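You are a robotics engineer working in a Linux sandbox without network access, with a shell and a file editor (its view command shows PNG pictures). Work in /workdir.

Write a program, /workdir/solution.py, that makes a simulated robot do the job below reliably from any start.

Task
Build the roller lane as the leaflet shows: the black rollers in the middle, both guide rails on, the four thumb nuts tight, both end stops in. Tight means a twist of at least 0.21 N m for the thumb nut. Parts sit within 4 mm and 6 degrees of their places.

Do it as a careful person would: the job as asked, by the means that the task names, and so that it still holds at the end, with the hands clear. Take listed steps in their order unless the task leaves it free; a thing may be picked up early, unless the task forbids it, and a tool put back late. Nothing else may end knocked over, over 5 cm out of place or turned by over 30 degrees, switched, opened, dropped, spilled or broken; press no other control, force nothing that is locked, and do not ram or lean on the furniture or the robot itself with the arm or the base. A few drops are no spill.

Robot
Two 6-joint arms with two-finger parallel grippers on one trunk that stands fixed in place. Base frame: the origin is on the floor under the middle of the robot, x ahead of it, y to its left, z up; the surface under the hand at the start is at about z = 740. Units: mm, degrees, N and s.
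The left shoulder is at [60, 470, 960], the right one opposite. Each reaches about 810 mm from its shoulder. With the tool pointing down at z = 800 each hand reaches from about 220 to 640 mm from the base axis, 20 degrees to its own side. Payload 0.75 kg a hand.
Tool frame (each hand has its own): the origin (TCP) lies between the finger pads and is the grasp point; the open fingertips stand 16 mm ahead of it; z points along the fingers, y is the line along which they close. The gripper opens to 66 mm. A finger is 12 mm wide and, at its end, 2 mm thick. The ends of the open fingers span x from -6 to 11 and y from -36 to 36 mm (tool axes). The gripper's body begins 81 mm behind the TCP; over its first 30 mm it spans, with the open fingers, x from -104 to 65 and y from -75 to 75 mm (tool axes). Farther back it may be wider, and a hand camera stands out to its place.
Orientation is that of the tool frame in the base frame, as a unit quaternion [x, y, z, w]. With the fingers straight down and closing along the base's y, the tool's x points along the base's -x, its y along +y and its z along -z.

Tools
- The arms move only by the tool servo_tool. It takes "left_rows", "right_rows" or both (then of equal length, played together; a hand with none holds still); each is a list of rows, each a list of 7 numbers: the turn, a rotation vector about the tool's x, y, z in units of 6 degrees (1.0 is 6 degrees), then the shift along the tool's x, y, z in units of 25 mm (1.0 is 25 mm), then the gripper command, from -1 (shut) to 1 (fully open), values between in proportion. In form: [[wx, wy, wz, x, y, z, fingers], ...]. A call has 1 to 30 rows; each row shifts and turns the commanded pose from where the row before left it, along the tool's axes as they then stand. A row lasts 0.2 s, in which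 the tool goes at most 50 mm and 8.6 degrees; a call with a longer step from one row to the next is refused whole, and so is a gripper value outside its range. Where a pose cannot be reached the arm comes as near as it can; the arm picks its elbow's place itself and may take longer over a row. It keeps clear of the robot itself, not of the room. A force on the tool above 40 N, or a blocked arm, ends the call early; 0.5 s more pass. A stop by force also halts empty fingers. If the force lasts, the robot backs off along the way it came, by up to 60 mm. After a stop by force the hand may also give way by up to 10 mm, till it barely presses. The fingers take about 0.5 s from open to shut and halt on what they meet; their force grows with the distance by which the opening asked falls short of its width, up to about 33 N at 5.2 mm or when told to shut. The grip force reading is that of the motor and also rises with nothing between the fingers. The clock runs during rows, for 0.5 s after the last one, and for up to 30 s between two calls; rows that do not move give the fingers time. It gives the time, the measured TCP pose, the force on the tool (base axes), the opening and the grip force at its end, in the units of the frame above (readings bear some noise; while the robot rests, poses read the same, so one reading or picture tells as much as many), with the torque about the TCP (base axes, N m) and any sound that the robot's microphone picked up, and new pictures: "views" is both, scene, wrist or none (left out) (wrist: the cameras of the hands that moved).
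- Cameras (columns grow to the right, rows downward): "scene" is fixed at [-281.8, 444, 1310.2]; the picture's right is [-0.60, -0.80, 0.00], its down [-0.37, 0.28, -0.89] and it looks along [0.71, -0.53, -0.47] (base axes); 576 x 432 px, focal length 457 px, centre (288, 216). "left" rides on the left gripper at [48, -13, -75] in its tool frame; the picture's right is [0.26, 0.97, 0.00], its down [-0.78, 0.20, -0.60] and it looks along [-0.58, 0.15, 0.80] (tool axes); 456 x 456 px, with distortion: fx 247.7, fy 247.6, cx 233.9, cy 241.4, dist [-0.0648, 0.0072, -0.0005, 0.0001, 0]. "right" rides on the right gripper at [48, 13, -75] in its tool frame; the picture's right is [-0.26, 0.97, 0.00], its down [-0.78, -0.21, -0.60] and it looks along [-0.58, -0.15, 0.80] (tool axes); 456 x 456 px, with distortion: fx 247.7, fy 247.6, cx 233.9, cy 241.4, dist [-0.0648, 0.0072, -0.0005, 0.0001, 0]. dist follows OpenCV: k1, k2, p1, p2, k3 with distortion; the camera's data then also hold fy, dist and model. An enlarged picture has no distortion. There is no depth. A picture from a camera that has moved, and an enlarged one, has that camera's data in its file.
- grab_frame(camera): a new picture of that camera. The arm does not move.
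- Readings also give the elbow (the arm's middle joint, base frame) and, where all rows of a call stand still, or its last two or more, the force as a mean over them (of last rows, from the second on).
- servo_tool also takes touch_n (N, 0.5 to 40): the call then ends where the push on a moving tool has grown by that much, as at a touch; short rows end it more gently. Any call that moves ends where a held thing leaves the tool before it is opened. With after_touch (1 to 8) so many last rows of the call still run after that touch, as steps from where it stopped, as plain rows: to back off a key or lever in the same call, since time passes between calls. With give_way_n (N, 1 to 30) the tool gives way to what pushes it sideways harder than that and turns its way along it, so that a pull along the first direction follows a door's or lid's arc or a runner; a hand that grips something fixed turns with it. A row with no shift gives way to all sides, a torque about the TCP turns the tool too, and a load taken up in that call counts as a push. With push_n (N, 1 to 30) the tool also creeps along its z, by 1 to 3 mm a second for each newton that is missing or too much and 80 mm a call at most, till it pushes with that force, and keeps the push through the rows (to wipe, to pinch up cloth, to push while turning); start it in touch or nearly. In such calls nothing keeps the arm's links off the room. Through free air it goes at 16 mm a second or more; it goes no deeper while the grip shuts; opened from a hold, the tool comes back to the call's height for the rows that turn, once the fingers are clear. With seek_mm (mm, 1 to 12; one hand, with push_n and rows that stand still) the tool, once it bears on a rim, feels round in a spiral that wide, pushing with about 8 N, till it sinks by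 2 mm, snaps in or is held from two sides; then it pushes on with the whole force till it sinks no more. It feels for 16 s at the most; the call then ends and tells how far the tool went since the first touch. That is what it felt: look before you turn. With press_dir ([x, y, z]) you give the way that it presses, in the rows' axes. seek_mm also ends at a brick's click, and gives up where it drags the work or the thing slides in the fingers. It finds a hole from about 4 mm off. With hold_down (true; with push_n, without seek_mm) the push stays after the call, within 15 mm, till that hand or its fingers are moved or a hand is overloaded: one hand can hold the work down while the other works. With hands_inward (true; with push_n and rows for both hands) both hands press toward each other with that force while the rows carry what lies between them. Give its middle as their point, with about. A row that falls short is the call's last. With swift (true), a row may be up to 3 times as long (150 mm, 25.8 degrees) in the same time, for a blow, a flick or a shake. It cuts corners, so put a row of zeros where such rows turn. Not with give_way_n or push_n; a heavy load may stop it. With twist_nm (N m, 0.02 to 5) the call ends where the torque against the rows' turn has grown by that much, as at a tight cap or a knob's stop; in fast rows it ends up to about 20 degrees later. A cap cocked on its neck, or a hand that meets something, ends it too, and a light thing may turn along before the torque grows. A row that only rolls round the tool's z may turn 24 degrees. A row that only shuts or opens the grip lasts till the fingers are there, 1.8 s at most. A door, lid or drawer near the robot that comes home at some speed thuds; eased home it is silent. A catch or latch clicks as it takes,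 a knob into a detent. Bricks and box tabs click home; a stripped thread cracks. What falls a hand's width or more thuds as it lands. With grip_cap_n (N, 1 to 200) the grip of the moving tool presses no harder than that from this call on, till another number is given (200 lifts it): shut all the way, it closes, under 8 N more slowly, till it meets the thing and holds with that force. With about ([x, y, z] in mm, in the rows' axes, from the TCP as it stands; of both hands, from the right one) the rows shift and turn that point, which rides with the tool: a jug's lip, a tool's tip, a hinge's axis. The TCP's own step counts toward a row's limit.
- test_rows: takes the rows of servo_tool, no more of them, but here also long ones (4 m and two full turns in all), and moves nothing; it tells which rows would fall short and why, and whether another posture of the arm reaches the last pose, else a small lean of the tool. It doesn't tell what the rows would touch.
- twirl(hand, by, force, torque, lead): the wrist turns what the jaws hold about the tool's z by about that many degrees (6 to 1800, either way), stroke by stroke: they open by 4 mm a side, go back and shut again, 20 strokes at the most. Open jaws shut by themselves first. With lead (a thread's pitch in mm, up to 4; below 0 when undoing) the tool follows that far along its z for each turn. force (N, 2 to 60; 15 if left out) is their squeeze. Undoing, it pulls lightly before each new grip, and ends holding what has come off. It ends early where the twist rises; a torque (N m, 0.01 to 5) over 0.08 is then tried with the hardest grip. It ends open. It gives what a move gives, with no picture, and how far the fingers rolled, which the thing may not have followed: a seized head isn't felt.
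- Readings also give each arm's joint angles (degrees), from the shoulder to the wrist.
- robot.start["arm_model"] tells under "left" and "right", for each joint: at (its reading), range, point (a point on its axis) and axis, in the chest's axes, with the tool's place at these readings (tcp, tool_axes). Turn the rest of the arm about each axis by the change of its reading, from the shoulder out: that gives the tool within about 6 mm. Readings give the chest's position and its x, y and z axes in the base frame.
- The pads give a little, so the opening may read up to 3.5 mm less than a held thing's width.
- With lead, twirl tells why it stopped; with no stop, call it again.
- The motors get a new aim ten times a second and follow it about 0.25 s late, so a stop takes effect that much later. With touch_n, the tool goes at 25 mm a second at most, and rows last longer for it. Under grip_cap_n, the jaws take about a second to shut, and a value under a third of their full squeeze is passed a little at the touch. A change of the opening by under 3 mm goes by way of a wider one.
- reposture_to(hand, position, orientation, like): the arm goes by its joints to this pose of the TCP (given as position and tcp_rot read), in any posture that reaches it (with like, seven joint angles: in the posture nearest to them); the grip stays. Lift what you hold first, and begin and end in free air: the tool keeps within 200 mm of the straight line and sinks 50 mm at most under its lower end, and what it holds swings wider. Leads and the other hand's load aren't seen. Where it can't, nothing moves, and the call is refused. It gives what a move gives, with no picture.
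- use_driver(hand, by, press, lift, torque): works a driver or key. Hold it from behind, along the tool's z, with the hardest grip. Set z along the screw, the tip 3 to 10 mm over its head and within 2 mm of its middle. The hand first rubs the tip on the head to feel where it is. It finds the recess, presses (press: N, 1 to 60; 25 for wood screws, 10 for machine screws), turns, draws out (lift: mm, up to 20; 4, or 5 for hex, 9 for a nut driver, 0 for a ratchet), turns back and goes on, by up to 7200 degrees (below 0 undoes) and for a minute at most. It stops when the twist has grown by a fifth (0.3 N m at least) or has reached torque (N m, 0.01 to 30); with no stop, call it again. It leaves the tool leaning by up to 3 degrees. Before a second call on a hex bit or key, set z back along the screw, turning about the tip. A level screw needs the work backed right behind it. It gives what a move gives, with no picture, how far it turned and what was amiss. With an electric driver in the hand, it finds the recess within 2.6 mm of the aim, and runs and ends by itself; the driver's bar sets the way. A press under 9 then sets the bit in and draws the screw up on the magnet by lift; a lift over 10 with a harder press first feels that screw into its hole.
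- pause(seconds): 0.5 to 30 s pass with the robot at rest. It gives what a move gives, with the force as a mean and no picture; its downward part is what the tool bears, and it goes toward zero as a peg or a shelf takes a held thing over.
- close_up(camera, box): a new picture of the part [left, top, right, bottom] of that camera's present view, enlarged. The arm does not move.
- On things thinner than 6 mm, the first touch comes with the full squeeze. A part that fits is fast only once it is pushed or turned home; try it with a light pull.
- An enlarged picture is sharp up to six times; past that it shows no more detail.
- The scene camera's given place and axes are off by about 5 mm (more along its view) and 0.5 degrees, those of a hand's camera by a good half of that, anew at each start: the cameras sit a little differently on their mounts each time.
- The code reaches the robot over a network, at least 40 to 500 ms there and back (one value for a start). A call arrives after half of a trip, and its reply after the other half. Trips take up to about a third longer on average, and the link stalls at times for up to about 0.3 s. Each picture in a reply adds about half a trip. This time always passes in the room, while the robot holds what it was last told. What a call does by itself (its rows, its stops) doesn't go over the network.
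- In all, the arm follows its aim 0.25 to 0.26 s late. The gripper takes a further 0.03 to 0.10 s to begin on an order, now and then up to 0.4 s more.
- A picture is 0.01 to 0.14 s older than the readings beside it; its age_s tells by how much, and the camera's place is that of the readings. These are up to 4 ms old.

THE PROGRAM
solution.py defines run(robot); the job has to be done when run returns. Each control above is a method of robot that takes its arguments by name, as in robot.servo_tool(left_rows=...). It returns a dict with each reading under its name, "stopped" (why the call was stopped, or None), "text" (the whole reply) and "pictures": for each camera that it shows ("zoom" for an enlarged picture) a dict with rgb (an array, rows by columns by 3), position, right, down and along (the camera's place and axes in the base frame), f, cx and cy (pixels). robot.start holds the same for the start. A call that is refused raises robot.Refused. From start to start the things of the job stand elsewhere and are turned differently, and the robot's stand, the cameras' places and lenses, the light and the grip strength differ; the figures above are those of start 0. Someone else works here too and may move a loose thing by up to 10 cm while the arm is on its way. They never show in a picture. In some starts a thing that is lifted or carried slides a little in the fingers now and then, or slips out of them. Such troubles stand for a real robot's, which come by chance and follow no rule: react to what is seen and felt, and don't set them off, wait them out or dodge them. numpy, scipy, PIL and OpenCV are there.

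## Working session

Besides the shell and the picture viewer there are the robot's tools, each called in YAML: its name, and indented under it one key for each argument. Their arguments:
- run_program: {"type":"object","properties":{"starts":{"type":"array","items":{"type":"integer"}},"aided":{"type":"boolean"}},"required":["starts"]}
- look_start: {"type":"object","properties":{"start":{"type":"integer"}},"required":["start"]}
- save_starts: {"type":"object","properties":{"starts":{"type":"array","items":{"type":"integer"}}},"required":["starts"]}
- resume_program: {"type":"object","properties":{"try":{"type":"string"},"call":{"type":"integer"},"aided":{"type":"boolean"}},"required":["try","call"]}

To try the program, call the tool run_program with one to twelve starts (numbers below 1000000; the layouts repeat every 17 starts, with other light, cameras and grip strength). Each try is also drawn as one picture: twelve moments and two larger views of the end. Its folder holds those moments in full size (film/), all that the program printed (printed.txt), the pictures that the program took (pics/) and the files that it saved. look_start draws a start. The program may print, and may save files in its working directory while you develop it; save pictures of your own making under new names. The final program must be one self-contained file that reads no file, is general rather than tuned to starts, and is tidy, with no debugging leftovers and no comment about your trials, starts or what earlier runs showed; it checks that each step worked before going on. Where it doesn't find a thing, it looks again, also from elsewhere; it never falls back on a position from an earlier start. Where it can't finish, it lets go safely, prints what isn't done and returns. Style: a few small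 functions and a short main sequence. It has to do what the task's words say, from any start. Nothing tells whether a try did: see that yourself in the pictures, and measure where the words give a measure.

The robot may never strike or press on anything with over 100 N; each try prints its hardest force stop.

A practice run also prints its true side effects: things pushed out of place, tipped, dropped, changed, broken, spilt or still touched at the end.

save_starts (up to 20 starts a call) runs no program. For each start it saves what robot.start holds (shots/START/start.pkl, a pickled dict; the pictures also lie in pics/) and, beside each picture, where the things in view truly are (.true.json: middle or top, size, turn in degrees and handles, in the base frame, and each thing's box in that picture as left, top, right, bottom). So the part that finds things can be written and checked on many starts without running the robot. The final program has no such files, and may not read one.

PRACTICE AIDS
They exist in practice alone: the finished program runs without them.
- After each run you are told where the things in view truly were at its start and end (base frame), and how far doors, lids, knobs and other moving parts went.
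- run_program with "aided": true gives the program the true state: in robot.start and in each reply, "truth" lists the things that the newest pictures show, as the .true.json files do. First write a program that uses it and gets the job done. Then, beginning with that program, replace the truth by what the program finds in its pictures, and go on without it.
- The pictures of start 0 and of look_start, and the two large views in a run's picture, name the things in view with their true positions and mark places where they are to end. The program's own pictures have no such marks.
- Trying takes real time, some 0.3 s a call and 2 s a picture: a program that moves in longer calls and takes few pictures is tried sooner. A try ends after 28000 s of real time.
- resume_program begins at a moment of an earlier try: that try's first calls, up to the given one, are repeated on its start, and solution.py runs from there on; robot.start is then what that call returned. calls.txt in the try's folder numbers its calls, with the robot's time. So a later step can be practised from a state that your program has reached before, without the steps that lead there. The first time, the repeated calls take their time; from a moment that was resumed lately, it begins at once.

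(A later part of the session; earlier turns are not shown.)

```bash
cd /workdir && cat src/e_cell.py src/f_move.py
```

```text
# ---------------------------------------------------------------- the work place

class Cell:
    """The robot, and what it knows of the things on the table."""

    def __init__(self, robot):
        self.robot = robot
        self.frame = Body(frame_solids(), pose([520, 0, TABLE_Z]))
        self.stands = Body(stand_solids(), parent=self.frame)
        self.bounds = Body(bound_solids(), parent=self.frame)
        self.beyond = Body(beyond_solids(), parent=self.frame)
        self.trunk = Body(trunk_solids(), pose(robot.start["chest position"]))
        self.parts, self.built, self.tight = [], {}, set()
        self.setbacks, self.dice = 0, np.random.default_rng(0)
        self.arms = self.left, self.right = Arm(self, "left"), Arm(self, "right")
        self.scene_camera = Body(local=camera_pose(robot.start["pictures"]["scene"]), cov=spread(20, 1))

    def call(self, tool, **arguments):
        try:
            reply = getattr(self.robot, tool)(**arguments)
        except self.robot.Refused as refusal:
            raise Trouble(f"{tool} was refused: {refusal}")
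        if "left_position" in reply:
            for arm in self.arms:
                arm.note(reply)
        return reply

    @property
    def progress(self):
        return len(self.built) + len(self.tight)

    def whim(self):
        """A random cost, which makes the choices differ after repeated setbacks."""
        return self.dice.uniform(0, .5 * np.clip(self.setbacks - 1, 0, 3))

    def add(self, kind, where, parent=None):
        self.parts.append(Body(SHAPES[kind], kind=kind))
        self.parts[-1].put(where, parent, spread(3, 3, 2, 2, 2, 2))
        return self.parts[-1]

    def forget(self, part):
        self.parts.remove(part)
        self.built = {seat: p for seat, p in self.built.items() if p is not part}

    def on(self, parent):
        """The parts that ride on the frame or on a tool or, for None, lie loose."""
        return [p for p in self.parts if p.parent is parent]

    def missing(self):
        return [kind for kind, count in COUNTS.items() if sum(p.kind == kind for p in self.parts) < count]

    def bodies(self):
        return [self.frame, self.stands, self.beyond] + self.parts + self.left.bodies + self.right.bodies

    def obstacles(self, arm, skip=(), with_other=True):
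        """What an arm must keep clear of."""
        things = [self.frame, self.stands, self.bounds, self.trunk] + self.parts + arm.other.bodies * with_other
        return Hull(corners_of(*((b.solids, b.pose) for b in things if b not in skip and not b.rides_on(arm.tool))))

    def picture(self, arm=None, around=None):
        """A picture from a hand's camera or the scene camera, enlarged around some points if they are given."""
        name, camera = (arm.name, arm.camera) if arm else ("scene", self.scene_camera)
        if around is not None:
            whole = Picture(self.robot.start["pictures"][name], camera)
            pixels = whole.project(around)[0]
            zoom = np.clip((whole.size / (np.ptp(pixels, axis=0) + 24)).min(), 1, 6)
            half = whole.size / zoom / 2
            middle = np.clip((pixels.min(0) + pixels.max(0)) / 2, half, whole.size - half)
            if zoom > 1.15:
                corners = np.r_[middle - half, middle + half].round().astype(int).tolist()
                return Picture(self.call("close_up", camera=name, box=corners)["pictures"]["zoom"], camera)
        return Picture(self.call("grab_frame", camera=name)["pictures"][name], camera)

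    def measure(self, pictures, parts=(), learn=True):
        """Fits these parts, and the hands and cameras that matter, to the pictures. Returns the matched edges."""
        arms = [a for a in self.arms if any(b.rides_on(a.tool) for b in [*(p.camera for p in pictures), *parts])]
        carriers = [a.tool for a in arms] + [self.scene_camera] * any(p.camera is self.scene_camera for p in pictures)
        believed = [b.local for b in carriers]
        wanted = [self.frame, self.stands, *parts, *self.on(self.frame), *(f for a in arms for f in a.fingers if a.held)]
        edges, covs = fit(pictures, self.bodies(), wanted, [*carriers, *parts])
        if learn and agreement(edges)[0] > .5:
            for arm, cov in zip(arms, covs):
                arm.slack.learn(arm.read, arm.pose, cov)
                arm.tool.cov = arm.slack.doubt(arm.read)
        else:
            for body, local in zip(carriers, believed):
                body.local = local
        return edges


# ---------------------------------------------------------------- finding a way

def grip(point, lean):
    """Tool pose on a part: the pads at this point of it, closing along its y, the fingers leaning toward its x."""
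    rotation = turn(Y, -lean) @ np.diag([-1.0, 1, -1])
    return pose(point - rotation @ PAD, rotation)


def way_out(tool):
    """The steepest direction in which a thing slides out from between the fingers."""
    return unit(Z - tool[:3, 1] * tool[2, 1])


def raised(arm, tool, by):
    """A pose higher up, drawn toward the shoulder as far as the reach demands."""
    inward = unit((arm.shoulder - tool[:3, 3]) * [1, 1, 0])
    poses = (shifted(tool, by * Z + back * inward) for back in (0, 10, 25, 50, -25, -60))
    return next((p for p in poses if arm.strain(p) < np.inf), None)


def routes(arm, goal):
    """Ways to a pose as corners in the joints: straight, over what is in the way, and drawn back toward the shoulder."""
    here, end = arm.goal, arm.angles(goal)
    for up, down in ((0, 0), (0, 40), (40, 0), (40, 40), (0, 90), (90, 0), (90, 40), (40, 90), (90, 90), (150, 150)):
        lifted = [raised(arm, tool, by) for tool, by in ((here, up), (goal, down)) if by]
        if all(tool is not None for tool in lifted):
            yield [arm.target] + [arm.angles(tool) for tool in lifted] + [end]
    dice = np.random.default_rng(0)
    for _ in range(60):
        vias = [q + dice.normal([0, -18, 12, 0, 10, 0], [12, 14, 14, 10, 15, 15]) for q in (arm.target, end)]
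        if all(arm.strain(arm.slack.true(links(arm.shoulder, q)[0])) < np.inf for q in vias):
            yield [arm.target, *vias, end]


def travel(arm, goal, margin=18.0):
    """Takes an arm to a pose through free air."""
    obstacles = arm.cell.obstacles(arm)
    room = lambda tool: arm.clearance(tool, obstacles, load=arm.held)
    ends = [(tool[:3, 3], room(tool)) for tool in (arm.goal, goal)]
    best = (-margin / 2, None)
    for corners in routes(arm, goal):
        path, worst = [q for a, b in zip(corners, corners[1:]) for q in sweep(arm.shoulder, a, b)], 0.0
        for tool in (arm.slack.true(links(arm.shoulder, q)[0]) for q in path):
            needed = min([margin] + [least - 3 + .15 * np.linalg.norm(tool[:3, 3] - p) for p, least in ends])
            worst = min(worst, room(tool) - needed)
            if worst < best[0]:
                break
        if worst > best[0] and arm.can_follow(path):
            best = (worst, path)
        if best[0] == 0:
            break
    if best[1] is None:
        raise Trouble(f"no free way for the {arm.name} arm")
    arm.trim = np.zeros(6)
    if arm.play(best[1]):
        raise Trouble(f"the {arm.name} arm was stopped on its way")
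    trace("travel", arm.name, len(best[1]), best[0], arm.q - arm.target)  #dbg


def park(arm):
    """Takes an arm to its own side, out of the other one's way."""
    goal = pose(arm.shoulder + [290, -arm.side * 40, 20], turn(Z, -arm.side * 8) @ np.diag([-1.0, 1, -1]))
    if max(gap(arm.goal, goal)) > 15:
        travel(arm, goal)


def look_at(arm, points, near=220.0, slope=40.0):
    """Takes a hand to where its camera has a free view of these points, at best from so near and so steeply."""
    cell, middle, options = arm.cell, np.mean(points, axis=0), []
    for azimuth in range(0, 360, 20):
        for steep in (22, 35, 50, 65, 80):
            rotation = turn(Z, azimuth) @ turn(Y, steep - 70) @ np.diag([-1.0, 1, -1])
            sight = rotation @ turn(Y, -20) @ Z
            for far in near * np.array([.8, 1, 1.3, 1.7, 2.2]):
                tool = pose(middle - far * sight - rotation @ arm.camera.local[:3, 3], rotation)
                options.append((abs(np.log(far / near)) * 1.5 + abs(steep - slope) / 60 + cell.whim(), tool))
    options.sort(key=lambda o: o[0])
    obstacles = cell.obstacles(arm)
    sight = [b for b in cell.bodies() if not b.rides_on(arm.tool) and b is not arm.limbs]
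    best = (np.inf, None)
    for cost, tool in options:
        if cost > best[0]:
            break
        q = joints(arm.shoulder, tool)
        cost += arm.strain(tool) + (np.maximum([abs(q[0]) - 60, q[2] - 125, abs(q[5]) - 110], 0) / [20, 20, 80]) @ [1, 1, 1]
        if cost < best[0]:
            eye = (tool @ arm.camera.local)[:3, 3]
            hidden = cast(sight, eye, unit(points - eye))[0] < np.linalg.norm(points - eye, axis=1) - 3
            cost += 4 * hidden.mean()
            if cost < best[0] and arm.clearance(tool, obstacles, load=arm.held) > 35:
                best = (cost, tool)
    if best[1] is None:
        raise Trouble(f"the {arm.name} camera finds no place to look from")
    travel(arm, best[1])
```

```bash
cd /workdir && cat src/g_find.py src/h_hand.py
```

```text
# ---------------------------------------------------------------- finding things

PROBES = {kind: probes(solids) for kind, solids in SHAPES.items()}
# Places on the table (lane axes) for the left and the right camera to look at, round by round.
LOOKS = [((-110, 190), (-130, -300)), ((-130, 40), (-110, -190)), ((0, 60), (-140, -430)),
         ((-230, 120), (-20, -80)), ((-200, 330), (-250, -230)), ((20, 260), (0, -430))]


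def station_probe():
    """Points on the frame, on the stops in their holder and on the table beside the frame."""
    sets = [probes(frame_solids(), 1.5)] + [(apply(t, PROBES["stop"][0]), PROBES["stop"][1]) for t in HOLDER]
    bare = [(x, y, 0) for x in (-45, 0, 45) for y in (-100, -50, 0, 50, 100)]
    bare += [(x, y, 0) for x in (-90, -45, 0, 45, 90) for y in (-222, 222)]
    sets += [(bare, np.zeros(len(bare), int))] * 2
    return tuple(np.concatenate(column) for column in zip(*sets))


def find_frame(cell, pictures, reach, step):
    """Where some pictures show the frame, within reach of where it is believed to be."""
    for picture in pictures:
        picture.expect(cell.left.bodies + cell.right.bodies)
    steps = np.arange(-reach, reach + 1, step)
    poses = [shifted(cell.frame.pose, [x, y, 0]) for x in steps for y in steps]
    return hunt(by_colour(pictures, *station_probe()), poses, [4, 4, 0, 0, 0, 0])


def align(cell, picture, carrier):
    """Sets a camera, or the hand that carries it, right by the frame in its picture. Tells whether that worked."""
    believed, apparent = carrier.local, find_frame(cell, [picture], 66, 6)
    best = (.55, believed)
    for yaw in (0, -5, 5):
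        for x, y in ((0, 0), (0, 20), (0, -20), (15, 0), (-15, 0)):
            if best[0] < .72:
                carrier.local = cell.frame.pose @ inv(apparent @ pose([x, y, 0], turn(Z, yaw))) @ believed
                wanted = [cell.frame, cell.stands, *cell.on(cell.frame)]
                share, count = agreement(fit([picture], cell.bodies(), wanted, [carrier], 8, 24, [believed])[0])
                best = max(best, (share * (count > 100), carrier.local), key=lambda b: b[0])
    carrier.local = best[1]
    trace("align", best[0], gap(believed, best[1]))  #dbg
    return best[1] is not believed


def align_hand(arm, picture):
    """Finds by the fingers how a hand's camera sits, and by the frame where the hand truly is."""
    cell = arm.cell
    fit([picture], cell.bodies(), arm.fingers, [arm.camera])
    return align(cell, picture, arm.tool) and bool(cell.measure([picture]))


def find_station(cell):
    """Finds the frame with its stands, and sets the cameras and both hands right by it."""
    cameras = {"scene": cell.scene_camera, "left": cell.left.camera, "right": cell.right.camera}
    pictures = [Picture(cell.robot.start["pictures"][name], camera) for name, camera in cameras.items()]
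    cell.frame.local = find_frame(cell, pictures, 240, 12)
    for kind, places in (("stop", HOLDER), ("steel", RACK)):
        for place in places:
            cell.add(kind, cell.frame.pose @ place, cell.frame)
    aligned = [align_hand(arm, picture) for arm, picture in zip(cell.arms, pictures[1:])]
    for arm in cell.arms:
        arm.anchor()
        park(arm)
    if align(cell, cell.picture(), cell.scene_camera):
        cell.scene_camera.cov = spread(1, .1)
    for arm, done in zip(cell.arms, aligned):
        for near, slope in ((330, 65), (400, 50), (280, 80), (350, 35)):
            look_at(arm, apply(cell.frame.pose, [[0, arm.side * 110, BAR_TOP]]), near, slope)
            arm.set_fingers(28)
            done = align_hand(arm, cell.picture(arm))
            arm.width = OPEN
            park(arm)
            if done:
                break
        else:
            raise Trouble(f"the {arm.name} camera does not find the frame")


def sort_rollers(cell):
    """Tells the black rollers in the rack from the steel ones."""
    rollers = [p for p in cell.parts if p.kind == "steel"]
    look_at(cell.left, np.array([p.position for p in rollers]) + ROLLER_RADIUS * Z, 300, 65)
    picture = cell.picture(cell.left)
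    picture.expect(cell.left.bodies + cell.right.bodies)
    dark = by_colour([picture], *probes(SHAPES["black"][:1], 12))(np.array([p.pose for p in rollers]))
    trace("dark", dark)  #dbg
    for k in np.argsort(-dark)[:COUNTS["black"]]:
        rollers[k].kind, rollers[k].solids = "black", SHAPES["black"]
    show(cell.measure([picture]), "rack")  #dbg


def shown(edges, part, least=.55):
    share, count = agreement(edges, part)
    return share > least and share * count >= 8


def confirm(cell, pictures, parts):
    """Corrects the places of these parts and forgets those that the pictures deny. Returns the matched edges."""
    for part in parts:
        part.cov = spread(2.5, 2.5, 1, 1, 1, 1.5)
    edges = cell.measure(pictures, parts)
    for part in parts:
        share, count = agreement(edges, part)
        if count >= 12 and share < .4:
            trace("denied", part.kind, part.position, share, count)  #dbg
            cell.forget(part)
    return edges


def stray_spots(cell, pictures, paint):
    """Places on the table where the pictures show a paint that nothing known accounts for."""
    spots = []
    for picture in pictures:
        rows, columns = np.nonzero(picture.vote[paint] > .6)
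        if len(rows):
            eye, rays = picture.camera.position, picture.rays(np.c_[columns, rows])
            far = (TABLE_Z + 14 - eye[2]) / np.minimum(rays[:, 2], -1e-3)
            spots += list((eye + rays * far[:, None])[far < picture.distance[rows, columns] + 5])
    spots = np.unique(np.round(apply(inv(cell.frame.pose), np.reshape(spots, (-1, 3)))[:, :2] / 6), axis=0) * 6
    spots = spots[(spots > [TABLE_EDGE - 10, -660]).all(1) & (spots < [160, 660]).all(1)]
    return spots[::len(spots) // 250 + 1]


def guesses(cell, pictures, kind):
    """The likeliest poses of a missing part: in a seat, and on the table in each way that it can lie."""
    points, paints = PROBES[kind]
    places = [seat.local for seat in SEATS if seat.kind == kind and seat not in cell.built]
    places = [cell.frame.pose @ shifted(place, up * Z) for place in places for up in (0, 4, 8)[:1 + 2 * (kind == "nut")]]
    if places:
        yield 0, places[by_colour(pictures, points, paints)(np.array(places)).argmax()]
    spots = stray_spots(cell, pictures, paints[0])
    floors = TRAY_Z * (np.abs(spots - TRAY) < TRAY_HALF).all(1)
    turns = np.array([pose(rotation=turn(Z, a)) for a in range(0, 360, 60 if kind == "nut" else 8)])
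    for rank, rest in enumerate(RESTS[kind] if len(spots) else []):
        poses = np.concatenate([cell.frame.pose @ pose(at) @ turns for at in np.c_[spots, floors]])
        yield rank, hunt(by_colour(pictures, apply(rest, points), paints), poses, [4, 4, 0, 0, 0, 4]) @ rest


def discover(cell, pictures, kind):
    """Looks for a missing part. Tells whether it is found."""
    for picture in pictures:
        picture.expect(cell.bodies() + [cell.bounds])
    found = []
    for rank, guess in guesses(cell, pictures, kind):
        if by_colour(pictures, *PROBES[kind])(guess[None])[0] > .2:
            part = cell.add(kind, guess)
            edges = cell.measure(pictures, [part], learn=False)
            trace("   candidate", kind, rank, part.position, agreement(edges, part))  #dbg
            if shown(edges, part):
                found.append((agreement(edges, part)[0] - .1 * (rank > 0), len(found), part))
            cell.forget(part)
    cell.parts += [max(found)[2]] if found else []
    return bool(found)


def survey(cell):
    """Looks over the table, from more and more places, till every part is known."""
    arms = [arm for arm in cell.arms if not arm.held]
    for spots in LOOKS:
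        for arm in arms:
            look_at(arm, apply(cell.frame.pose, [[*spots[arm.side < 0], 20]]), 320, 65)
        pictures = [cell.picture(arm) for arm in arms]
        confirm(cell, pictures, cell.on(None))
        for kind in cell.missing():
            while kind in cell.missing() and discover(cell, pictures, kind):
                pass
        show(confirm(cell, pictures, cell.on(None)), "survey")  #dbg
        report(cell)  #dbg
        if not cell.missing():
            return
    raise Trouble(f"no more of these can be found: {', '.join(cell.missing())}")


def close_looks(arm, part, helped=True):
    """Pictures of a part from the hand at it, and enlarged ones from the other hand and the scene camera."""
    points = apply(part.pose, KINDS[part.kind].points)
    around = np.vstack([points + [x, y, z] for x in (-24, 24) for y in (-24, 24) for z in (-28, 38)])
    return [arm.cell.picture(arm), arm.cell.picture(None, around)] + [arm.cell.picture(arm.other, around) for _ in range(helped)]


def locate(cell, pictures, part, doubt):
    """Fits a part to the pictures, hunting for it farther off if need be. Tells whether they show it."""
    believed, part.cov = part.pose, spread(*doubt)
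    edges = cell.measure(pictures, [part])
    show(edges, part.kind)  #dbg
    trace("locate", part.kind, to_twist(inv(believed) @ part.pose), [agreement([e], part) for e in edges])  #dbg
    if shown(edges, part, .7):
        return True
    pictures = [e.picture for e in edges if e is edges[0] or agreement([e])[0] > .25]
    edges = cell.measure(pictures, [part], learn=False)
    results = [(agreement(edges, part)[0] * shown(edges, part), part.pose)]
    for picture in pictures:
        picture.expect([b for b in cell.bodies() if b is not part])
    judge = by_outline(edges, part) if part.kind == "steel" else by_colour(pictures, *PROBES[part.kind])
    for scale in (1, 2, 4):
        part.put(hunt(judge, [believed], scale * np.array(doubt)), part.parent, part.cov)
        edges = cell.measure(pictures, [part], learn=False)
        trace("  hunted", to_twist(inv(believed) @ part.pose), [agreement([e], part) for e in edges])  #dbg
        results.append((agreement(edges, part)[0] * shown(edges, part), part.pose))
    share, where = max(results, key=lambda r: r[0])
    part.put(where if share else believed, part.parent, part.cov)
    return share > 0


# ---------------------------------------------------------------- grips and seats

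def spun(axis, angles, cost=0.0, about=(0, 0, 0)):
    """Turns of a part about an axis through a point, each with what it costs."""
    return [(cost * abs(a), pose(about) @ pose(rotation=turn(axis, a)) @ pose(np.negative(about))) for a in angles]


def combined(first, second):
    return [(a + b, s @ t) for a, s in first for b, t in second]


def grips_along(places, height, leans, far, steep):
    grips = [((x / far) ** 2 + (lean / steep) ** 2, grip([x, 0, height], lean)) for x in places for lean in leans]
    return sorted(grips, key=lambda g: g[0])


class Kind:
    """How one kind of part is handled: its grips, the turns that leave it the same, and the points that must fit."""

    def __init__(self, thickness, opening, grips, turns, points, rocking=((0.0, pose()),)):
        self.thickness, self.opening, self.grips, self.turns = thickness, opening, grips, turns
        self.points, self.picks = np.array(points, float), combined(turns, rocking)


FLIPS = spun(Z, (0, 180))
ROLLER = Kind(2 * ROLLER_RADIUS, OPEN, grips_along((0, -15, -30), 0, (-15, 0, 12, 24, 36, 45), 25, 40),
              combined(FLIPS, spun(X, range(-48, 49, 8), 1 / 60)), [(-BAR_X, 0, 0), (BAR_X, 0, 0)])
KINDS = {"steel": ROLLER, "black": ROLLER,
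         "rail": Kind(5, 22, grips_along((0, -30, 30, -55, -75, -90, -99), 26, (-25, -12, 0, 15, 30, 40, 48), 60, 60), FLIPS,
                      [(-STUD_Y, 0, 0), (STUD_Y, 0, 0)], spun(X, (0, 7, -7, 14, -14), .12, (0, 0, 26))),
         "stop": Kind(4, 22, grips_along((0, -30, 30, -60), 66, (-15, 0, 15, 30, 45), 70, 60), FLIPS,
                      [(-80, 0, 25), (80, 0, 25)], spun(X, (0, 3, -3, 6, -6), .3, (0, 0, 66))),
         "nut": Kind(2 * NUT_RADIUS, 40, [((lean / 60) ** 2, grip([0, 0, 12 + lean / 14], lean)) for lean in (0, 15, 25, 35, 42, 48, 54)],
                     spun(Z, range(0, 360, 15)), [(0, 0, 0)])}


class Seat:
    """A place for a part, in lane axes. The part comes to it from hover, meets its rim and is in at depth, all above it."""

    def __init__(self, name, kind, local, rim=0.0, hover=22.0, depth=1.0, turns=None, grips=None, giver=None):
        self.name, self.kind, self.local, self.rim, self.hover, self.depth = name, kind, local, rim, hover, depth
        self.turns, self.grips, self.giver = turns or KINDS[kind].turns, grips or KINDS[kind].grips, giver


def rail_turns():
    """A rail also goes over its studs while it is rolled onto one edge of its foot."""
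    rolled = spun(X, [0] + [s * a for a in (5, 9, 12, 14, 16, 17, 18, 19, 20, 22) for s in (1, -1)], 1 / 7, (0, 0, RAIL_FOOT / 2))
    return combined(FLIPS, [(cost ** 2, shifted(t, 12 * abs(t[2, 1]) * Z)) for cost, t in rolled])


ROLLER_SEATS = [Seat(f"{kind} roller {k + 1}", kind, pose([0, NOTCHES[k], AXLE_Z]), 10, 42)
                for k, kind in enumerate(("steel", "black", "black", "steel"))]
RAIL_SEATS = [Seat(f"{row} guide rail", "rail", pose([x, 0, BAR_TOP], ALONG), 21, 40, turns=rail_turns())
              for row, x in (("far", BAR_X), ("near", -BAR_X))]
NUT_SEATS = [Seat(f"{row} {side} thumb nut", "nut", pose([x, y, BAR_TOP + RAIL_FOOT]), 16.5, 32, 9.5)
             for side, y in (("right", -STUD_Y), ("left", STUD_Y)) for row, x in (("far", BAR_X), ("near", -BAR_X))]
STOP_SEATS = [Seat(f"{side} end stop", "stop", pose([0, y, STOP_Z]), 48, 62) for side, y in (("left", SLOT_Y), ("right", -SLOT_Y))]
SEATS = ROLLER_SEATS + RAIL_SEATS + NUT_SEATS + STOP_SEATS


def spare_seats(cell, part):
    """Free places in which a part can be left for a while."""
    kind, frame = part.kind, cell.frame.pose
    if kind in ("nut", "rail"):
        spots = [(x, y) for x in (-165, -210) for y in range(-400, 201, 50)] + [(0, -205), (0, 205)]
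        others = Hull(corners_of(*((b.solids, b.pose) for b in [cell.frame, cell.stands] + cell.parts if b is not part)))
        places = [pose([x, y, 0], ALONG) for x, y in spots]
        rooms = [Hull(corners_of((SHAPES[kind], frame @ place))).distances(others, frame[:3, :3]).min() for place in places]
        return [Seat("table", kind, place, turns=[(cost + max(45 - room, 0) / 20, t) for cost, t in KINDS[kind].turns])
                for place, room in zip(places, rooms) if room > 18]
    if kind == "stop":
        seats = [Seat("holder", kind, place, 16, 32) for place in HOLDER]
    else:
        seats = [Seat("notch", kind, seat.local, seat.rim, seat.hover) for seat in ROLLER_SEATS]
        seats += [Seat("rack", kind, place, 6, 35) for place in RACK]
    return [s for s in seats if all(gap(frame @ s.local, p.pose)[0] > 30 for p in cell.parts if not p.parent or p.parent is cell.frame)]


def meetings(cell, part):
    """Where a hand can hold out a roller or an end stop by one end, for the other hand to take."""
    if part.kind in ("nut", "rail"):
        return []
    height, grips = (66, (-30, -60)) if part.kind == "stop" else (0, (-15, -30))
    middle = apply(inv(cell.frame.pose), cell.left.shoulder / 2 + cell.right.shoulder / 2)
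    seats = []
    for x in middle[0] + np.array([265, 320, 375]):
        turns = [(cost + max(TABLE_EDGE + 90 - x, 0) / 60, t) for cost, t in spun(X, (0, 15, -15), .02, height * Z)]
        seats += [Seat("hand", part.kind, pose([x, middle[1], 165 - height], turn(Z, -90 * arm.side)), hover=0, turns=turns,
                       grips=grips_along(grips, height, (36, 45), 50, 100), giver=arm) for arm in cell.arms if not arm.other.held]
    return seats if all(gap(cell.frame.pose @ s.local, part.pose)[0] > 35 for s in seats) else []


# ---------------------------------------------------------------- choosing a move

class Move:
    """An arm takes a part with a grip and sets it in a seat; first and last are the part's turns at both ends."""

    def __init__(self, cost=np.inf, arm=None, part=None, seat=None, hold=None, first=None, last=None):
        self.cost, self.arm, self.part, self.seat, self.hold, self.first, self.last = cost, arm, part, seat, hold, first, last

    def __lt__(self, other):
        return self.cost < other.cost


def easiest(arm, hold, where, turns, rise, obstacles, width, limit, *load):
    """Among the turns of a part at a place, the one in which the arm holds it best, and its cost."""
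    options = []
    for cost, t in turns:
        tool = where @ t @ hold
        if cost < limit:
            cost += arm.strain(tool, *load)
        if cost < limit:
            options.append((cost + arm.strain(shifted(tool, rise * Z), *load) / 2, len(options), t, tool))
    for cost, _, t, tool in sorted(o for o in options if o[0] < limit):
        room = min(arm.clearance(shifted(tool, up * way_out(tool)), obstacles, width) for up in (0, 15))
        if room > 1.5:
            return cost + max(5 - room, 0) / 4, t
    return np.inf, None


def choose(arm, part, seat, source=None, limit=np.inf):
    """The cheapest way for an arm to bring a part, from where it is or from a source, into a seat."""
    cell, kind, mass, best = arm.cell, KINDS[part.kind], MASSES[part.kind], Move(limit)
    held = arm.held is part and source is None
    at_seat = cell.obstacles(arm, [part], with_other=False)
    at_source = cell.obstacles(arm, [part], with_other=arm.other.held is part and source is None)
    for cost, hold in [(0.0, inv(part.local))] if held else seat.grips:
        cost += cell.whim()
        more, last = easiest(arm, hold, cell.frame.pose @ seat.local, seat.turns, seat.hover, at_seat,
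                             kind.thickness + 10, best.cost - cost, mass)
        cost, first = cost + more, None
        if not held and cost < best.cost:
            more, first = easiest(arm, hold, part.pose if source is None else source, kind.picks, 35, at_source,
                                  kind.opening, best.cost - cost, mass, LIFTS)
            cost += more
        best = min(best, Move(cost, arm, part, seat, hold, first, last))
    return best if best.arm else Move()


def cheapest(cell, parts, seat, limit=np.inf):
    best = Move(limit)
    for part in parts:
        for arm in cell.arms:
            if arm.held in (None, part) and seat.giver in (None, arm):
                best = min(best, choose(arm, part, seat, limit=best.cost))
    return best if best.arm else Move()


def plan(cell, seat, first=()):
    """The next move toward filling a seat: into it, or to a place where the part can be taken anew."""
    parts = [p for p in cell.parts if p.kind == seat.kind and p not in cell.built.values()]
    parts = [p for p in parts if p in (cell.left.held, cell.right.held)] or first or parts
    if not parts:
        raise Trouble(f"no part is known for the {seat.name}")
    best = cheapest(cell, parts, seat)
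    for detour, stages in ((1.5, meetings), (2.5, spare_seats)):
        onward = [(choose(arm, parts[0], seat, cell.frame.pose @ stage.local, best.cost - detour), stage)
                  for stage in stages(cell, parts[0]) for arm in cell.arms if arm is not stage.giver and best.cost > detour]
        for later, stage in sorted((o for o in onward if o[0].arm), key=lambda o: o[0].cost):
            move = cheapest(cell, parts, stage, best.cost - detour - later.cost)
            move.cost += detour + later.cost
            best = min(best, move)
    if best.arm is None:
        raise Trouble(f"no hand can bring a part to the place of the {seat.name}")
    return best
```

```bash
cd /workdir && cat src/i_carry.py src/j_nut.py src/k_main.py; cat dev/tools.py; cat build.sh
```

```text
# ---------------------------------------------------------------- taking and placing

def holds(arm, part):
    return abs(arm.opening - KINDS[part.kind].thickness) < 4.5 and arm.opening > 1.5


def slide(arm, goal, width=None, step=6.0):
    """Moves a tool along a straight line near things."""
    if arm.play(arm.line(goal, step), width):
        raise Trouble(f"the {arm.name} hand was stopped")


def let_go(arm):
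    """Opens the fingers a little and draws them off."""
    arm.held = None
    arm.relax()
    arm.set_fingers(min(arm.opening + 12, OPEN))
    slide(arm, shifted(arm.pose, 35 * way_out(arm.pose)))


def sight(arm, part):
    """Looks from close by whether a part, and what lies round it, still are where they were."""
    cell, believed, count = arm.cell, part.pose, len(arm.cell.parts)
    if part is arm.other.held:
        there = locate(cell, close_looks(arm, part), part, (3, .5, 3, 1.5, 4, 1))
    else:
        near = [p for p in cell.on(None) if p is not part
                and np.linalg.norm(np.vstack(corners_of((p.solids, p.pose))) - part.position, axis=1).min() < 130]
        edges = confirm(cell, [cell.picture(arm)], [part] + near)
        if part.kind == "rail" and part in cell.parts and gap(believed, part.pose)[0] > 3:
            cell.forget(part)
        show(edges, "pick")  #dbg
        trace("sight", part.kind, to_twist(inv(believed) @ part.pose), agreement(edges, part), error_of(cell, part))  #dbg
        there = len(cell.parts) == count
    if not there:
        raise Trouble("things are not where they were")


def take(move):
    """Grips a part, from the table or from the other hand, and lifts it."""
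    arm, part, kind = move.arm, move.part, KINDS[move.part.kind]
    tool = lambda up: shifted(part.pose @ move.first @ move.hold, up * way_out(part.pose @ move.first @ move.hold))
    if arm.other.held is not part:
        park(arm.other)
    arm.width = OPEN
    travel(arm, next((tool(up) for up in (65, 50) if arm.strain(tool(up)) < np.inf), tool(35)))
    sight(arm, part)
    slide(arm, tool(28), kind.opening, 8)
    arm.settle(tool(28), 1.5)
    sight(arm, part)
    slide(arm, tool(4), step=5)
    arm.correct(arm.goal, [PAD])
    slide(arm, tool(0))
    arm.settle(tool(0))
    if np.linalg.norm(arm.miss(tool(0), [PAD])) > 4:
        raise Trouble(f"the fingers do not get down to the {part.kind}")
    arm.set_fingers(0)
    trace("gripped", part.kind, to_twist(inv(tool(0)) @ arm.pose), arm.opening)  #dbg
    if not holds(arm, part):
        arm.cell.forget(part)
        raise Trouble(f"the fingers missed the {part.kind}")
    up = shifted(tool(0), 35 * Z)
    slid = to_twist(move.hold @ inv(arm.pose) @ part.pose @ move.first) * [1, 0, 1, 0, 1, 0]
    part.local, part.parent, arm.held = inv(move.hold) @ from_twist(slid), arm.tool, part
    if arm.other.held is part:
        let_go(arm.other)
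        park(arm.other)
    else:
        slide(arm, up, step=5)


def wiggle(arm, points, radius):
    """Joint steps that take the points round a small circle, and swing a long part to and fro."""
    arms = apply(arm.pose, points)
    across = cross(Z, arms - arms.mean(0)) / max(np.ptp(arms, axis=0).max() / 2, 1)
    return [arm.steps(points, radius * (np.cos(a) * X + np.sin(a) * Y + np.sin(1.5 * a) * across), shoulder_cost=30)
            for a in np.arange(16) * np.pi / 4]


def lower(arm, seat, where, press=8.0):
    """Lowers the held part straight into a seat, feeling round where it rests on the rim. Tells whether it went in."""
    part = arm.held
    goal, points = where @ inv(part.local), apply(part.local, KINDS[part.kind].points)
    height = lambda: -arm.miss(goal, points)[:, 2].mean()
    level = (apply(arm.goal, points) - apply(goal, points))[:, 2].mean()
    lag, waits, stalls = 0.0, 0, 0
    while height() > seat.depth + 2.5 * (stalls > 0):
        before, off = height(), np.linalg.norm(arm.miss(goal, points)[:, :2], axis=1).max()
        free = before > seat.rim - 2.5
        arm.correct(shifted(goal, before * Z), points, .6 if free else .45, 0 if free else .8, shoulder_cost=15)
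        if before > seat.rim + 2:
            lag = min(before - level, 20)
        if seat.rim + 1 < before < seat.rim + 6 and off > (.8 if seat.kind in ("nut", "rail") else 1.4) and waits < 5:
            waits += 1
        else:
            level = max(level - np.clip((before - seat.rim - 4) / 2, 2.5, 6), before - lag - press)
        q = arm.angles(shifted(goal, level * Z))
        path = [q + step for step in wiggle(arm, points, .7 + .3 * stalls)] if stalls else []
        if stalls > 7 or arm.play(path + [q]) or not holds(arm, part) or off > 12:
            return False
        pressing = before - lag - level > press - .5
        stalls = stalls + 1 if pressing and before - height() < .7 else 0
        trace("   down %.1f h %.1f lag %.1f stalls %d" % (level, height(), lag, stalls), arm.miss(goal, points)[:, :2].ravel())  #dbg
    return True


def misfit(part, where, seat):
    """How far a part is from sitting in a seat: sideways and in height (mm), and in tilt (degrees)."""
    points = KINDS[part.kind].points
    miss = min((apply(part.pose, points) - apply(where @ t, points) for _, t in FLIPS), key=np.linalg.norm)
    along = abs(part.pose[:3, 0] @ where[:3, 0]) if part.kind in ("steel", "black") else part.pose[2, 2]
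    tilt = np.degrees(np.arccos(np.clip(along, -1, 1)))
    return np.linalg.norm(miss[:, :2], axis=1).max(), miss[:, 2].max() - seat.depth, tilt


def sits(part, where, seat):
    sideways, high, tilt = misfit(part, where, seat)
    return sideways < 4.5 and high < 2 and tilt < 5.5


def claim(cell):
    """Counts as built the parts that sit in their seats."""
    for seat in SEATS:
        for part in cell.on(None) + cell.on(cell.frame):
            if seat not in cell.built and part.kind == seat.kind and sits(part, cell.frame.pose @ seat.local, seat):
                part.put(part.pose, cell.frame, part.cov)
                cell.built[seat] = part


def place(move):
    """Sets the held part in its seat, lets go and looks whether it sits there."""
    arm, part, seat, cell = move.arm, move.part, move.seat, move.arm.cell
    home = cell.frame.pose @ seat.local
    where = home @ move.last
    hover = lambda: shifted(where, seat.hover * Z) @ inv(part.local)
    park(arm.other)
    travel(arm, hover())
    if seat.hover == 0:
        return
    look_at(arm.other, apply(shifted(where, seat.rim * Z), KINDS[part.kind].points) - 6 * X)
    if not locate(cell, close_looks(arm, part), part, (3, .5, 3, 1.5, 4, 1)):
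        raise Trouble(f"the {part.kind} is not seen in the fingers")
    trace("in hand", error_of(cell, part))  #dbg
    if arm.strain(hover()) + arm.strain(where @ inv(part.local)) == np.inf:
        return
    slide(arm, hover())
    if not lower(arm, seat, where):
        raise Trouble(f"the {part.kind} does not go in")
    part.put(shifted(home, (seat.depth - 1) * Z) @ min((t for _, t in KINDS[part.kind].turns), key=lambda t: gap(t, move.last)[1]), None, part.cov)
    let_go(arm)
    for _ in range(3):
        if not locate(cell, close_looks(arm, part), part, (1.5, 1.5, 3, 4, 2, .7)):
            cell.forget(part)
            raise Trouble(f"the {part.kind} did not stay where it was put")
        trace("PLACED", seat.name, misfit(part, home, seat), error_of(cell, part))  #dbg
        if seat.name == "table" or sits(part, home, seat):
            return claim(cell)
        cell.call("pause", seconds=10)
    raise Trouble(f"the {part.kind} does not sit right")


def carry_out(move):
    trace("MOVE", move.arm.name, move.part.kind, move.part.position, "->", move.seat.name, move.seat.local[:3, 3], "cost", move.cost, "grip", move.hold[0, 3], np.degrees(np.arcsin(move.hold[0, 2])), "tilt", np.degrees(np.arccos(move.last[2, 2])), "call", move.arm.cell.n)  #dbg
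    if move.arm.held is not move.part:
        take(move)
    place(move)


def put_aside(cell, part):
    """Brings a part to the handiest free place."""
    best = Move()
    for spare in spare_seats(cell, part):
        best = min(best, cheapest(cell, [part], spare, best.cost))
    if best.arm is None:
        raise Trouble(f"there is no place to leave the {part.kind}")
    carry_out(best)


# ---------------------------------------------------------------- turning a nut

TIGHT = .21


class Wrench:
    """A hand that turns a nut on its stud, stroke by stroke, by orbiting round it."""

    def __init__(self, arm, home, hold):
        self.arm, self.home, self.hold = arm, home, hold
        self.first, self.length = self.widest_arc()

    def pose(self, height, angle):
        return shifted(self.home, height * Z) @ pose(rotation=turn(Z, angle)) @ self.hold

    def widest_arc(self, step=5):
        """The first angle and the length of the best stroke."""
        arm, costs = self.arm, []
        nuts = [p for p in arm.cell.parts if gap(p.pose, self.home)[0] < 20]
        obstacles = arm.cell.obstacles(arm, nuts, with_other=False)
        for angle in range(0, 360, step):
            low, high = self.pose(0, angle), self.pose(14, angle)
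            cost = max(arm.strain(low), arm.strain(high))
            costs.append(cost if cost < 1.2 and arm.clearance(low, obstacles, KINDS["nut"].opening) > 1 else np.inf)
        for count in range(130 // step, 3, -1):
            sums = sum(np.roll(costs, k) for k in range(count + 1))
            if sums.min() < np.inf:
                return step * int(sums.argmin()), step * count
        return 0, 0

    def stroke(self, height, length, width=0.0, halting=False):
        """Grips the nut, turns it clockwise, lets go and swings back. Returns the twists at its halts and at its end."""
        arm, first, wide = self.arm, self.first - (self.length - length) / 2, KINDS["nut"].opening
        angles = np.linspace(first, first - length, int(length / 7.5) + 2)
        path = [arm.angles(self.pose(max(height - PITCH * (first - a) / 360, 0), a)) for a in angles]
        start, again = self.pose(max(height, 0), first), self.pose(max(height - PITCH * length / 360, 0), first)
        if np.linalg.norm(arm.miss(start, [PAD])) > 2.2 or gap(arm.goal, start)[1] > 3:
            slide(arm, start, wide)
            arm.settle(start, 2.2, tries=4)
        twists = []
        for leg in [path[:1] * 3 + path[1:2]] + [[q] for q in path[2:]] if halting else [path[:1] * 3 + path[1:]]:
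            if arm.play(leg, width) or abs(arm.opening - max(width, KINDS["nut"].thickness)) > 4.5:
                raise Trouble("the fingers lost the nut")
            twists.append(arm.torque[2])
        gripped, twist = arm.opening, max(twists)  #dbg
        if halting: trace("   halts", width, twists)  #dbg
        trace("   stroke h %.1f len %d op %.1f twist %.2f lag %.1f" % (height, length, gripped, twist, to_twist(self.pose(height, first - length) @ inv(arm.pose))[5]), arm.miss(self.pose(max(height, 0), first - length), [PAD])[0])  #dbg
        if arm.play(path[-1:] * 3 + path[-2:0:-1] + [arm.angles(again)], wide):
            raise Trouble("the fingers caught on the nut")
        arm.correct(again, [PAD], .5, shoulder_cost=2.5)
        return twists

    def run_down(self, height):
        """Turns the nut down from a height, at last in short strokes. Tells whether it then resists as a tight one does."""
        short, twist, firm = min(44, self.length), 0, 0
        while height > -.3 and (height > .7 or twist < 2 * TIGHT):
            length = self.length if height > .7 else short
            twist = self.stroke(height, length)[0]
            height -= PITCH * length / 360
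        friction = np.mean(self.stroke(height, short, KINDS["nut"].opening, halting=True))
        for _ in range(8):
            firm = firm + 1 if max(self.stroke(height, short, halting=True)) - friction > TIGHT else 0
            if firm == 2:
                return True
        return False

    def inspect(self, nut):
        """Looks, from just above it, how high the nut is over its seat."""
        arm, above = self.arm, self.pose(nut.position[2] - self.home[2, 3] + 22, self.first - self.length / 2)
        if gap(arm.goal, above)[0] < 40:
            slide(arm, shifted(arm.goal, (above[2, 3] - arm.goal[2, 3]) * Z))
        else:
            travel(arm, above)
        if not locate(arm.cell, close_looks(arm, nut, helped=False), nut, (.5, .5, 3, .5, .5, .1)):
            arm.cell.forget(nut)
            raise Trouble("the nut is not seen on its stud")
        height = nut.position[2] - self.home[2, 3]
        trace("HEIGHT", height, error_of(arm.cell, nut))  #dbg
        nut.put(shifted(self.home, max(height, 0) * Z), nut.parent, nut.cov)
        return height


def tighten(cell, seat):
    """Runs a nut down its stud till it sits on the rail and resists with the twist that is asked for."""
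    nut, home = cell.built[seat], cell.frame.pose @ seat.local
    options = [(Wrench(arm, home, hold), cost) for arm in cell.arms for cost, hold in KINDS["nut"].grips]
    wrench = max(options, key=lambda o: o[0].length * (1 - cell.whim() / 2) - 15 * o[1])[0]
    if not wrench.length:
        raise Trouble(f"no hand can turn the {seat.name}")
    trace("WRENCH", wrench.arm.name, wrench.first, wrench.length, np.degrees(np.arcsin(wrench.hold[0, 2])), "call", cell.n)  #dbg
    park(wrench.arm.other)
    wrench.arm.width = KINDS["nut"].opening
    height = wrench.inspect(nut)
    slide(wrench.arm, wrench.pose(height + 22, wrench.first))
    resists = wrench.run_down(height)
    nut.put(home, nut.parent, nut.cov)
    if wrench.inspect(nut) > 1.3 or not resists:
        raise Trouble(f"the {seat.name} is not tight yet")
    cell.tight.add(seat)


# ---------------------------------------------------------------- the job

def recover(cell):
    """Draws the hands away from the work, and finds again what was lost."""
    for arm in cell.arms:
        if arm.held and not holds(arm, arm.held):
            cell.forget(arm.held)
            arm.held = None
        if arm.clearance(arm.pose, cell.obstacles(arm), load=arm.held) < 12:
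            if arm.held:
                arm.play(arm.line(shifted(arm.pose, 40 * Z), 5))
            else:
                let_go(arm)
    if cell.missing():
        survey(cell)
        claim(cell)


def insist(cell, step, *arguments):
    """Does a step, recovering and trying again for as long as that gets the job on."""
    cell.setbacks, most = 0, cell.progress
    while True:
        try:
            if cell.setbacks:
                recover(cell)
            return step(cell, *arguments)
        except Trouble as trouble:
            trace("TROUBLE", trouble, "call", cell.n)  #dbg
            cell.setbacks, most = 1 + cell.setbacks * (cell.progress <= most), max(most, cell.progress)
            if cell.setbacks > 7:
                raise


def empty_hands(cell, but=None):
    """Puts down what the hands hold, but for one kind of part."""
    for arm in cell.arms:
        if arm.held and arm.held.kind != but:
            put_aside(cell, arm.held)


def in_the_way(cell, seat):
    """The loose parts that lie in a seat or, for a roller's seat, anywhere in the frame."""
    inside = [box((-60, 60), (-165, 165), (0, 30), "table")] * (seat in ROLLER_SEATS)
    room = Hull(corners_of((SHAPES[seat.kind], cell.frame.pose @ seat.local), (inside, cell.frame.pose)))
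    return [p for p in cell.on(None) if Hull(corners_of((p.solids, p.pose))).distances(room, p.pose[:3, :3]).min() < 0]


def fill(cell, seat):
    """Brings a part into a seat, in as many moves as that takes."""
    for _ in range(8):
        if seat in cell.built:
            return
        blocking = in_the_way(cell, seat)
        empty_hands(cell, but=None if blocking else seat.kind)
        fitting = [p for p in blocking if p.kind == seat.kind][:1]
        if len(blocking) > len(fitting):
            put_aside(cell, next(p for p in blocking if p not in fitting))
        else:
            carry_out(plan(cell, seat, fitting))
    raise Trouble(f"the {seat.name} does not get to its place")


def review(cell, seats):
    """Looks from above whether the parts of a step all still sit in their seats."""
    for arm in cell.arms:
        look_at(arm, apply(cell.frame.pose, [[0, arm.side * 120, BAR_TOP]]), 300, 55)
    edges = confirm(cell, [cell.picture(arm) for arm in cell.arms], [cell.built[seat] for seat in seats])
    show(edges, "review")  #dbg
    for seat in seats:
        trace("REVIEW", seat.name, seat in cell.built and [misfit(cell.built[seat], cell.frame.pose @ seat.local, seat), agreement(edges, cell.built[seat])])  #dbg
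        if seat in cell.built and not sits(cell.built[seat], cell.frame.pose @ seat.local, seat):
            cell.forget(cell.built[seat])
    if any(seat not in cell.built for seat in seats):
        raise Trouble(f"a {seats[0].kind} has left its place")


def complete(cell, seats):
    """Does one step of the leaflet."""
    for seat in seats:
        fill(cell, seat)
        if seat in NUT_SEATS and seat not in cell.tight:
            tighten(cell, seat)
    if seats is not NUT_SEATS:
        review(cell, seats)


def withdraw(cell):
    """Puts down what the hands still hold, and takes them clear."""
    empty_hands(cell)
    for arm in cell.arms:
        park(arm)


def build(cell):
    find_station(cell)
    sort_rollers(cell)
    insist(cell, survey)
    for seats in (ROLLER_SEATS, RAIL_SEATS, NUT_SEATS, STOP_SEATS):
        insist(cell, complete, seats)


def run(robot):
    cell = Cell(robot)
    for stage in (build, lambda cell: insist(cell, withdraw)):
        try:
            stage(cell)
        except Trouble as trouble:
            print("Stopped:", trouble)
    undone = [seat.name for seat in SEATS if seat not in cell.built or (seat in NUT_SEATS and seat not in cell.tight)]
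    print("Not done: " + ", ".join(undone) if undone else "The roller lane is built.")

import pickle, time, os
np.set_printoptions(precision=2, suppress=True, linewidth=170)
LOG=[]
def dump(): pickle.dump(LOG,open('log.pkl','wb'))
def down(yaw=0,lean=(0,0)):
    return Rotation.from_rotvec(np.radians([lean[1],-lean[0],0])).as_matrix()@turn(Z,yaw)@np.diag([-1.,1,-1])
def draw(e,scale=1.0,text=None):
    im=cv2.resize(e.picture.raw.astype(np.uint8),None,fx=scale,fy=scale,interpolation=cv2.INTER_CUBIC)
    err=e.error() if hasattr(e,'found') else np.zeros(len(e.pixels)); q=getattr(e,'quality',np.ones(len(err)))
    for p,r,w in zip(e.pixels,err,q):
        c=(0,255,0) if w>.3 and abs(r)<1 else (255,160,0) if w>.3 else (255,0,255)
        cv2.circle(im,tuple(np.round(((p+.5)*scale-.5)*8).astype(int)),8,c,-1,cv2.LINE_AA,3)
    if text: cv2.putText(im,text,(3,14),0,.45,(0,255,255),1,cv2.LINE_AA)
    return im
def sheet(ims,name,cols=4):
    h=max(i.shape[0] for i in ims); w=max(i.shape[1] for i in ims)
    W=np.zeros((h*((len(ims)+cols-1)//cols),w*cols,3),np.uint8)
    for j,i in enumerate(ims): W[j//cols*h:j//cols*h+i.shape[0],j%cols*w:j%cols*w+i.shape[1]]=i
    cv2.imwrite(name,W[:,:,::-1])
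def campose(c):
    R=np.c_[c['right'],c['down'],c['along']]; u,_,v=np.linalg.svd(R); return pose(c['position'],u@v)

SHEET=[]; NOW=[0]
def show(edges,tag):
    for k,e in enumerate(edges): cv2.imwrite('ov_%04d_%d.jpg'%(NOW[0],k),draw(e,text=tag+' %.2f %d'%agreement([e])+' #%d'%NOW[0])[:,:,::-1],[cv2.IMWRITE_JPEG_QUALITY,88])
def trace(*a):
    def f(x):
        if isinstance(x,(list,tuple)): return '['+' '.join(f(y) for y in x)+']'
        if isinstance(x,(float,np.floating)): return '%.2f'%x
        return str(x)
    with open('trace.txt','a') as o: print(*map(f,a),file=o)
def truth_of(cell,name,near):
    name={'steel':'roller','black':'roller'}.get(name,name)
    T=[t for t in getattr(cell,'last_truth',[]) if name in t['name']]
    if not T: return None
    t=min(T,key=lambda t:np.linalg.norm(np.array(t['centre'])-near)); return t['centre'],t['yaw'],t.get('tilt')
_call=Cell.call
def call(self,tool,**a):
    r=_call(self,tool,**a); self.n=NOW[0]=getattr(self,'n',0)+1
    if r.get('truth') and r.get('pictures'):
        if getattr(self,'truth_n',-9)!=self.n-1: self.last_truth=[]
        self.last_truth=self.last_truth+r['truth']; self.truth_n=self.n
    self.last=r
    if 'left_position' in r:
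        LOG.append(dict(n=self.n,tool=tool,t=r.get('t'),stopped=r.get('stopped'),args={k:v for k,v in a.items() if 'rows' not in k},
            **{x.name:dict(rows=len(a.get(x.name+'_rows',[])),c=joints(x.shoulder,x.command),way=x.way.copy(),q=x.q.copy(),qi=joints(x.shoulder,x.read),target=x.target.copy(),F=x.force.copy(),M=x.torque.copy(),
               held=x.held.kind if x.held else None,op=x.opening,width=x.width,pose=x.pose.copy(),shoulder=x.shoulder) for x in self.arms}))
    if r.get('stopped'): trace('   STOP',self.n,tool,r['stopped'])
    if 'out of reach' in r.get('text','') or 'fall short' in r.get('text',''): trace('   REACH',self.n,tool,[l[:300] for l in r['text'].split('\n') if 'out of reach' in l or 'fall short' in l])
    odd=[l[:200] for l in r.get('text','').split('\n') if l and not l.startswith(('t:','left_','right_','chest','left joints','right joints','truth')) and tool in ('servo_tool','pause') and not r.get('stopped')]
    if odd: trace('   TEXT',self.n,odd)
    return r
Cell.call=call
def save_sheets():
    for k,i in enumerate(SHEET): cv2.imwrite(f'ov_{k:03d}.jpg',i[:,:,::-1],[cv2.IMWRITE_JPEG_QUALITY,88])
Cell.n=0
def error_of(cell,part):
    """estimate minus truth of the part's centre, lane offset removed"""
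    if not getattr(cell,'last_truth',None): return ''
    c=apply(part.pose,{'rail':[0,0,18],'stop':[0,0,41.5],'nut':[0,0,9.4]}.get(part.kind,[0,0,0]))
    T=cell.robot.start['truth']; R=[t for t in T if 'roller' in t['name']]
    r1=min(R,key=lambda t:t['centre'][0])['centre']; C=np.array([r1[0]+167,r1[1]-335,740.])
    c=apply(inv(cell.frame.pose),c)+C; t=truth_of(cell,part.kind,c)
    return '' if t is None else ['err',c-t[0],'true',np.array(t[0])-C,t[1],t[2]]
def report(cell):
    for p in cell.on(None): trace('   know',p.kind,apply(inv(cell.frame.pose),p.position),to_twist(p.pose)[3:],error_of(cell,p))
_run=run
def run(robot):
    t=time.process_time(); pickle.dump(robot.start,open('start.pkl','wb'))
    try: _run(robot)
    except Exception:
        import traceback; trace('CRASH',traceback.format_exc()); print('CRASH')
    finally: dump(); trace('END calls',NOW[0],'cpu',time.process_time()-t,'MB',__import__('resource').getrusage(0).ru_maxrss//1024); save_sheets()

def state_of(cell):
    names={id(cell.frame):'frame',id(cell.left.tool):'left',id(cell.right.tool):'right'}
    return dict(frame=cell.frame.local.copy(),scene=(cell.scene_camera.local.copy(),cell.scene_camera.cov),
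        arms={a.name:dict(tool=a.tool.local.copy(),cov=a.tool.cov.copy(),camera=a.camera.local.copy(),opening=a.opening,q=a.q.copy(),read=a.read.copy(),mean=a.slack.mean.copy(),scov=a.slack.cov.copy(),held=cell.parts.index(a.held) if a.held in cell.parts else None) for a in cell.arms},
        parts=[(p.kind,p.local.copy(),names.get(id(p.parent)),p.cov) for p in cell.parts],built={s.name:cell.parts.index(p) for s,p in cell.built.items()})
def snap(cell,pictures,part,tag,**more):
    who=lambda p:'scene' if p.camera is cell.scene_camera else 'left' if p.camera is cell.left.camera else 'right'
    pics=[dict(who=who(p),png=cv2.imencode('.png',p.raw.astype(np.uint8))[1],f=p.scale[0],fy=p.scale[1],cx=p.centre[0]+PIXEL_MIDDLE,cy=p.centre[1]+PIXEL_MIDDLE,dist=p.dist) for p in pictures]
    T=cell.robot.start.get('truth')
    pickle.dump(dict(state=state_of(cell),pics=pics,part=cell.parts.index(part) if part in cell.parts else None,truth=getattr(cell,'last_truth',None),start_truth=T,**more),open('snap_%04d_%s.pkl'%(cell.n,tag),'wb'))
_locate=locate
def locate(cell,pictures,part,doubt,*a,**k):
    snap(cell,pictures,part,'locate',doubt=doubt); return _locate(cell,pictures,part,doubt,*a,**k)
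_confirm=confirm
def confirm(cell,pictures,parts,*a,**k):
    snap(cell,pictures,parts[0] if parts else None,'confirm',parts=[cell.parts.index(p) for p in parts]); return _confirm(cell,pictures,parts,*a,**k)
#!/bin/bash
# usage: build.sh [extra files] -> solution.py with debug lines;  build.sh final -> tidy solution.py
cd /workdir
if [ "$1" = final ]; then cat src/*.py | grep -v '#dbg' > solution.py; else cat src/*.py "$@" > solution.py; fi
python3 -m py_compile solution.py
```

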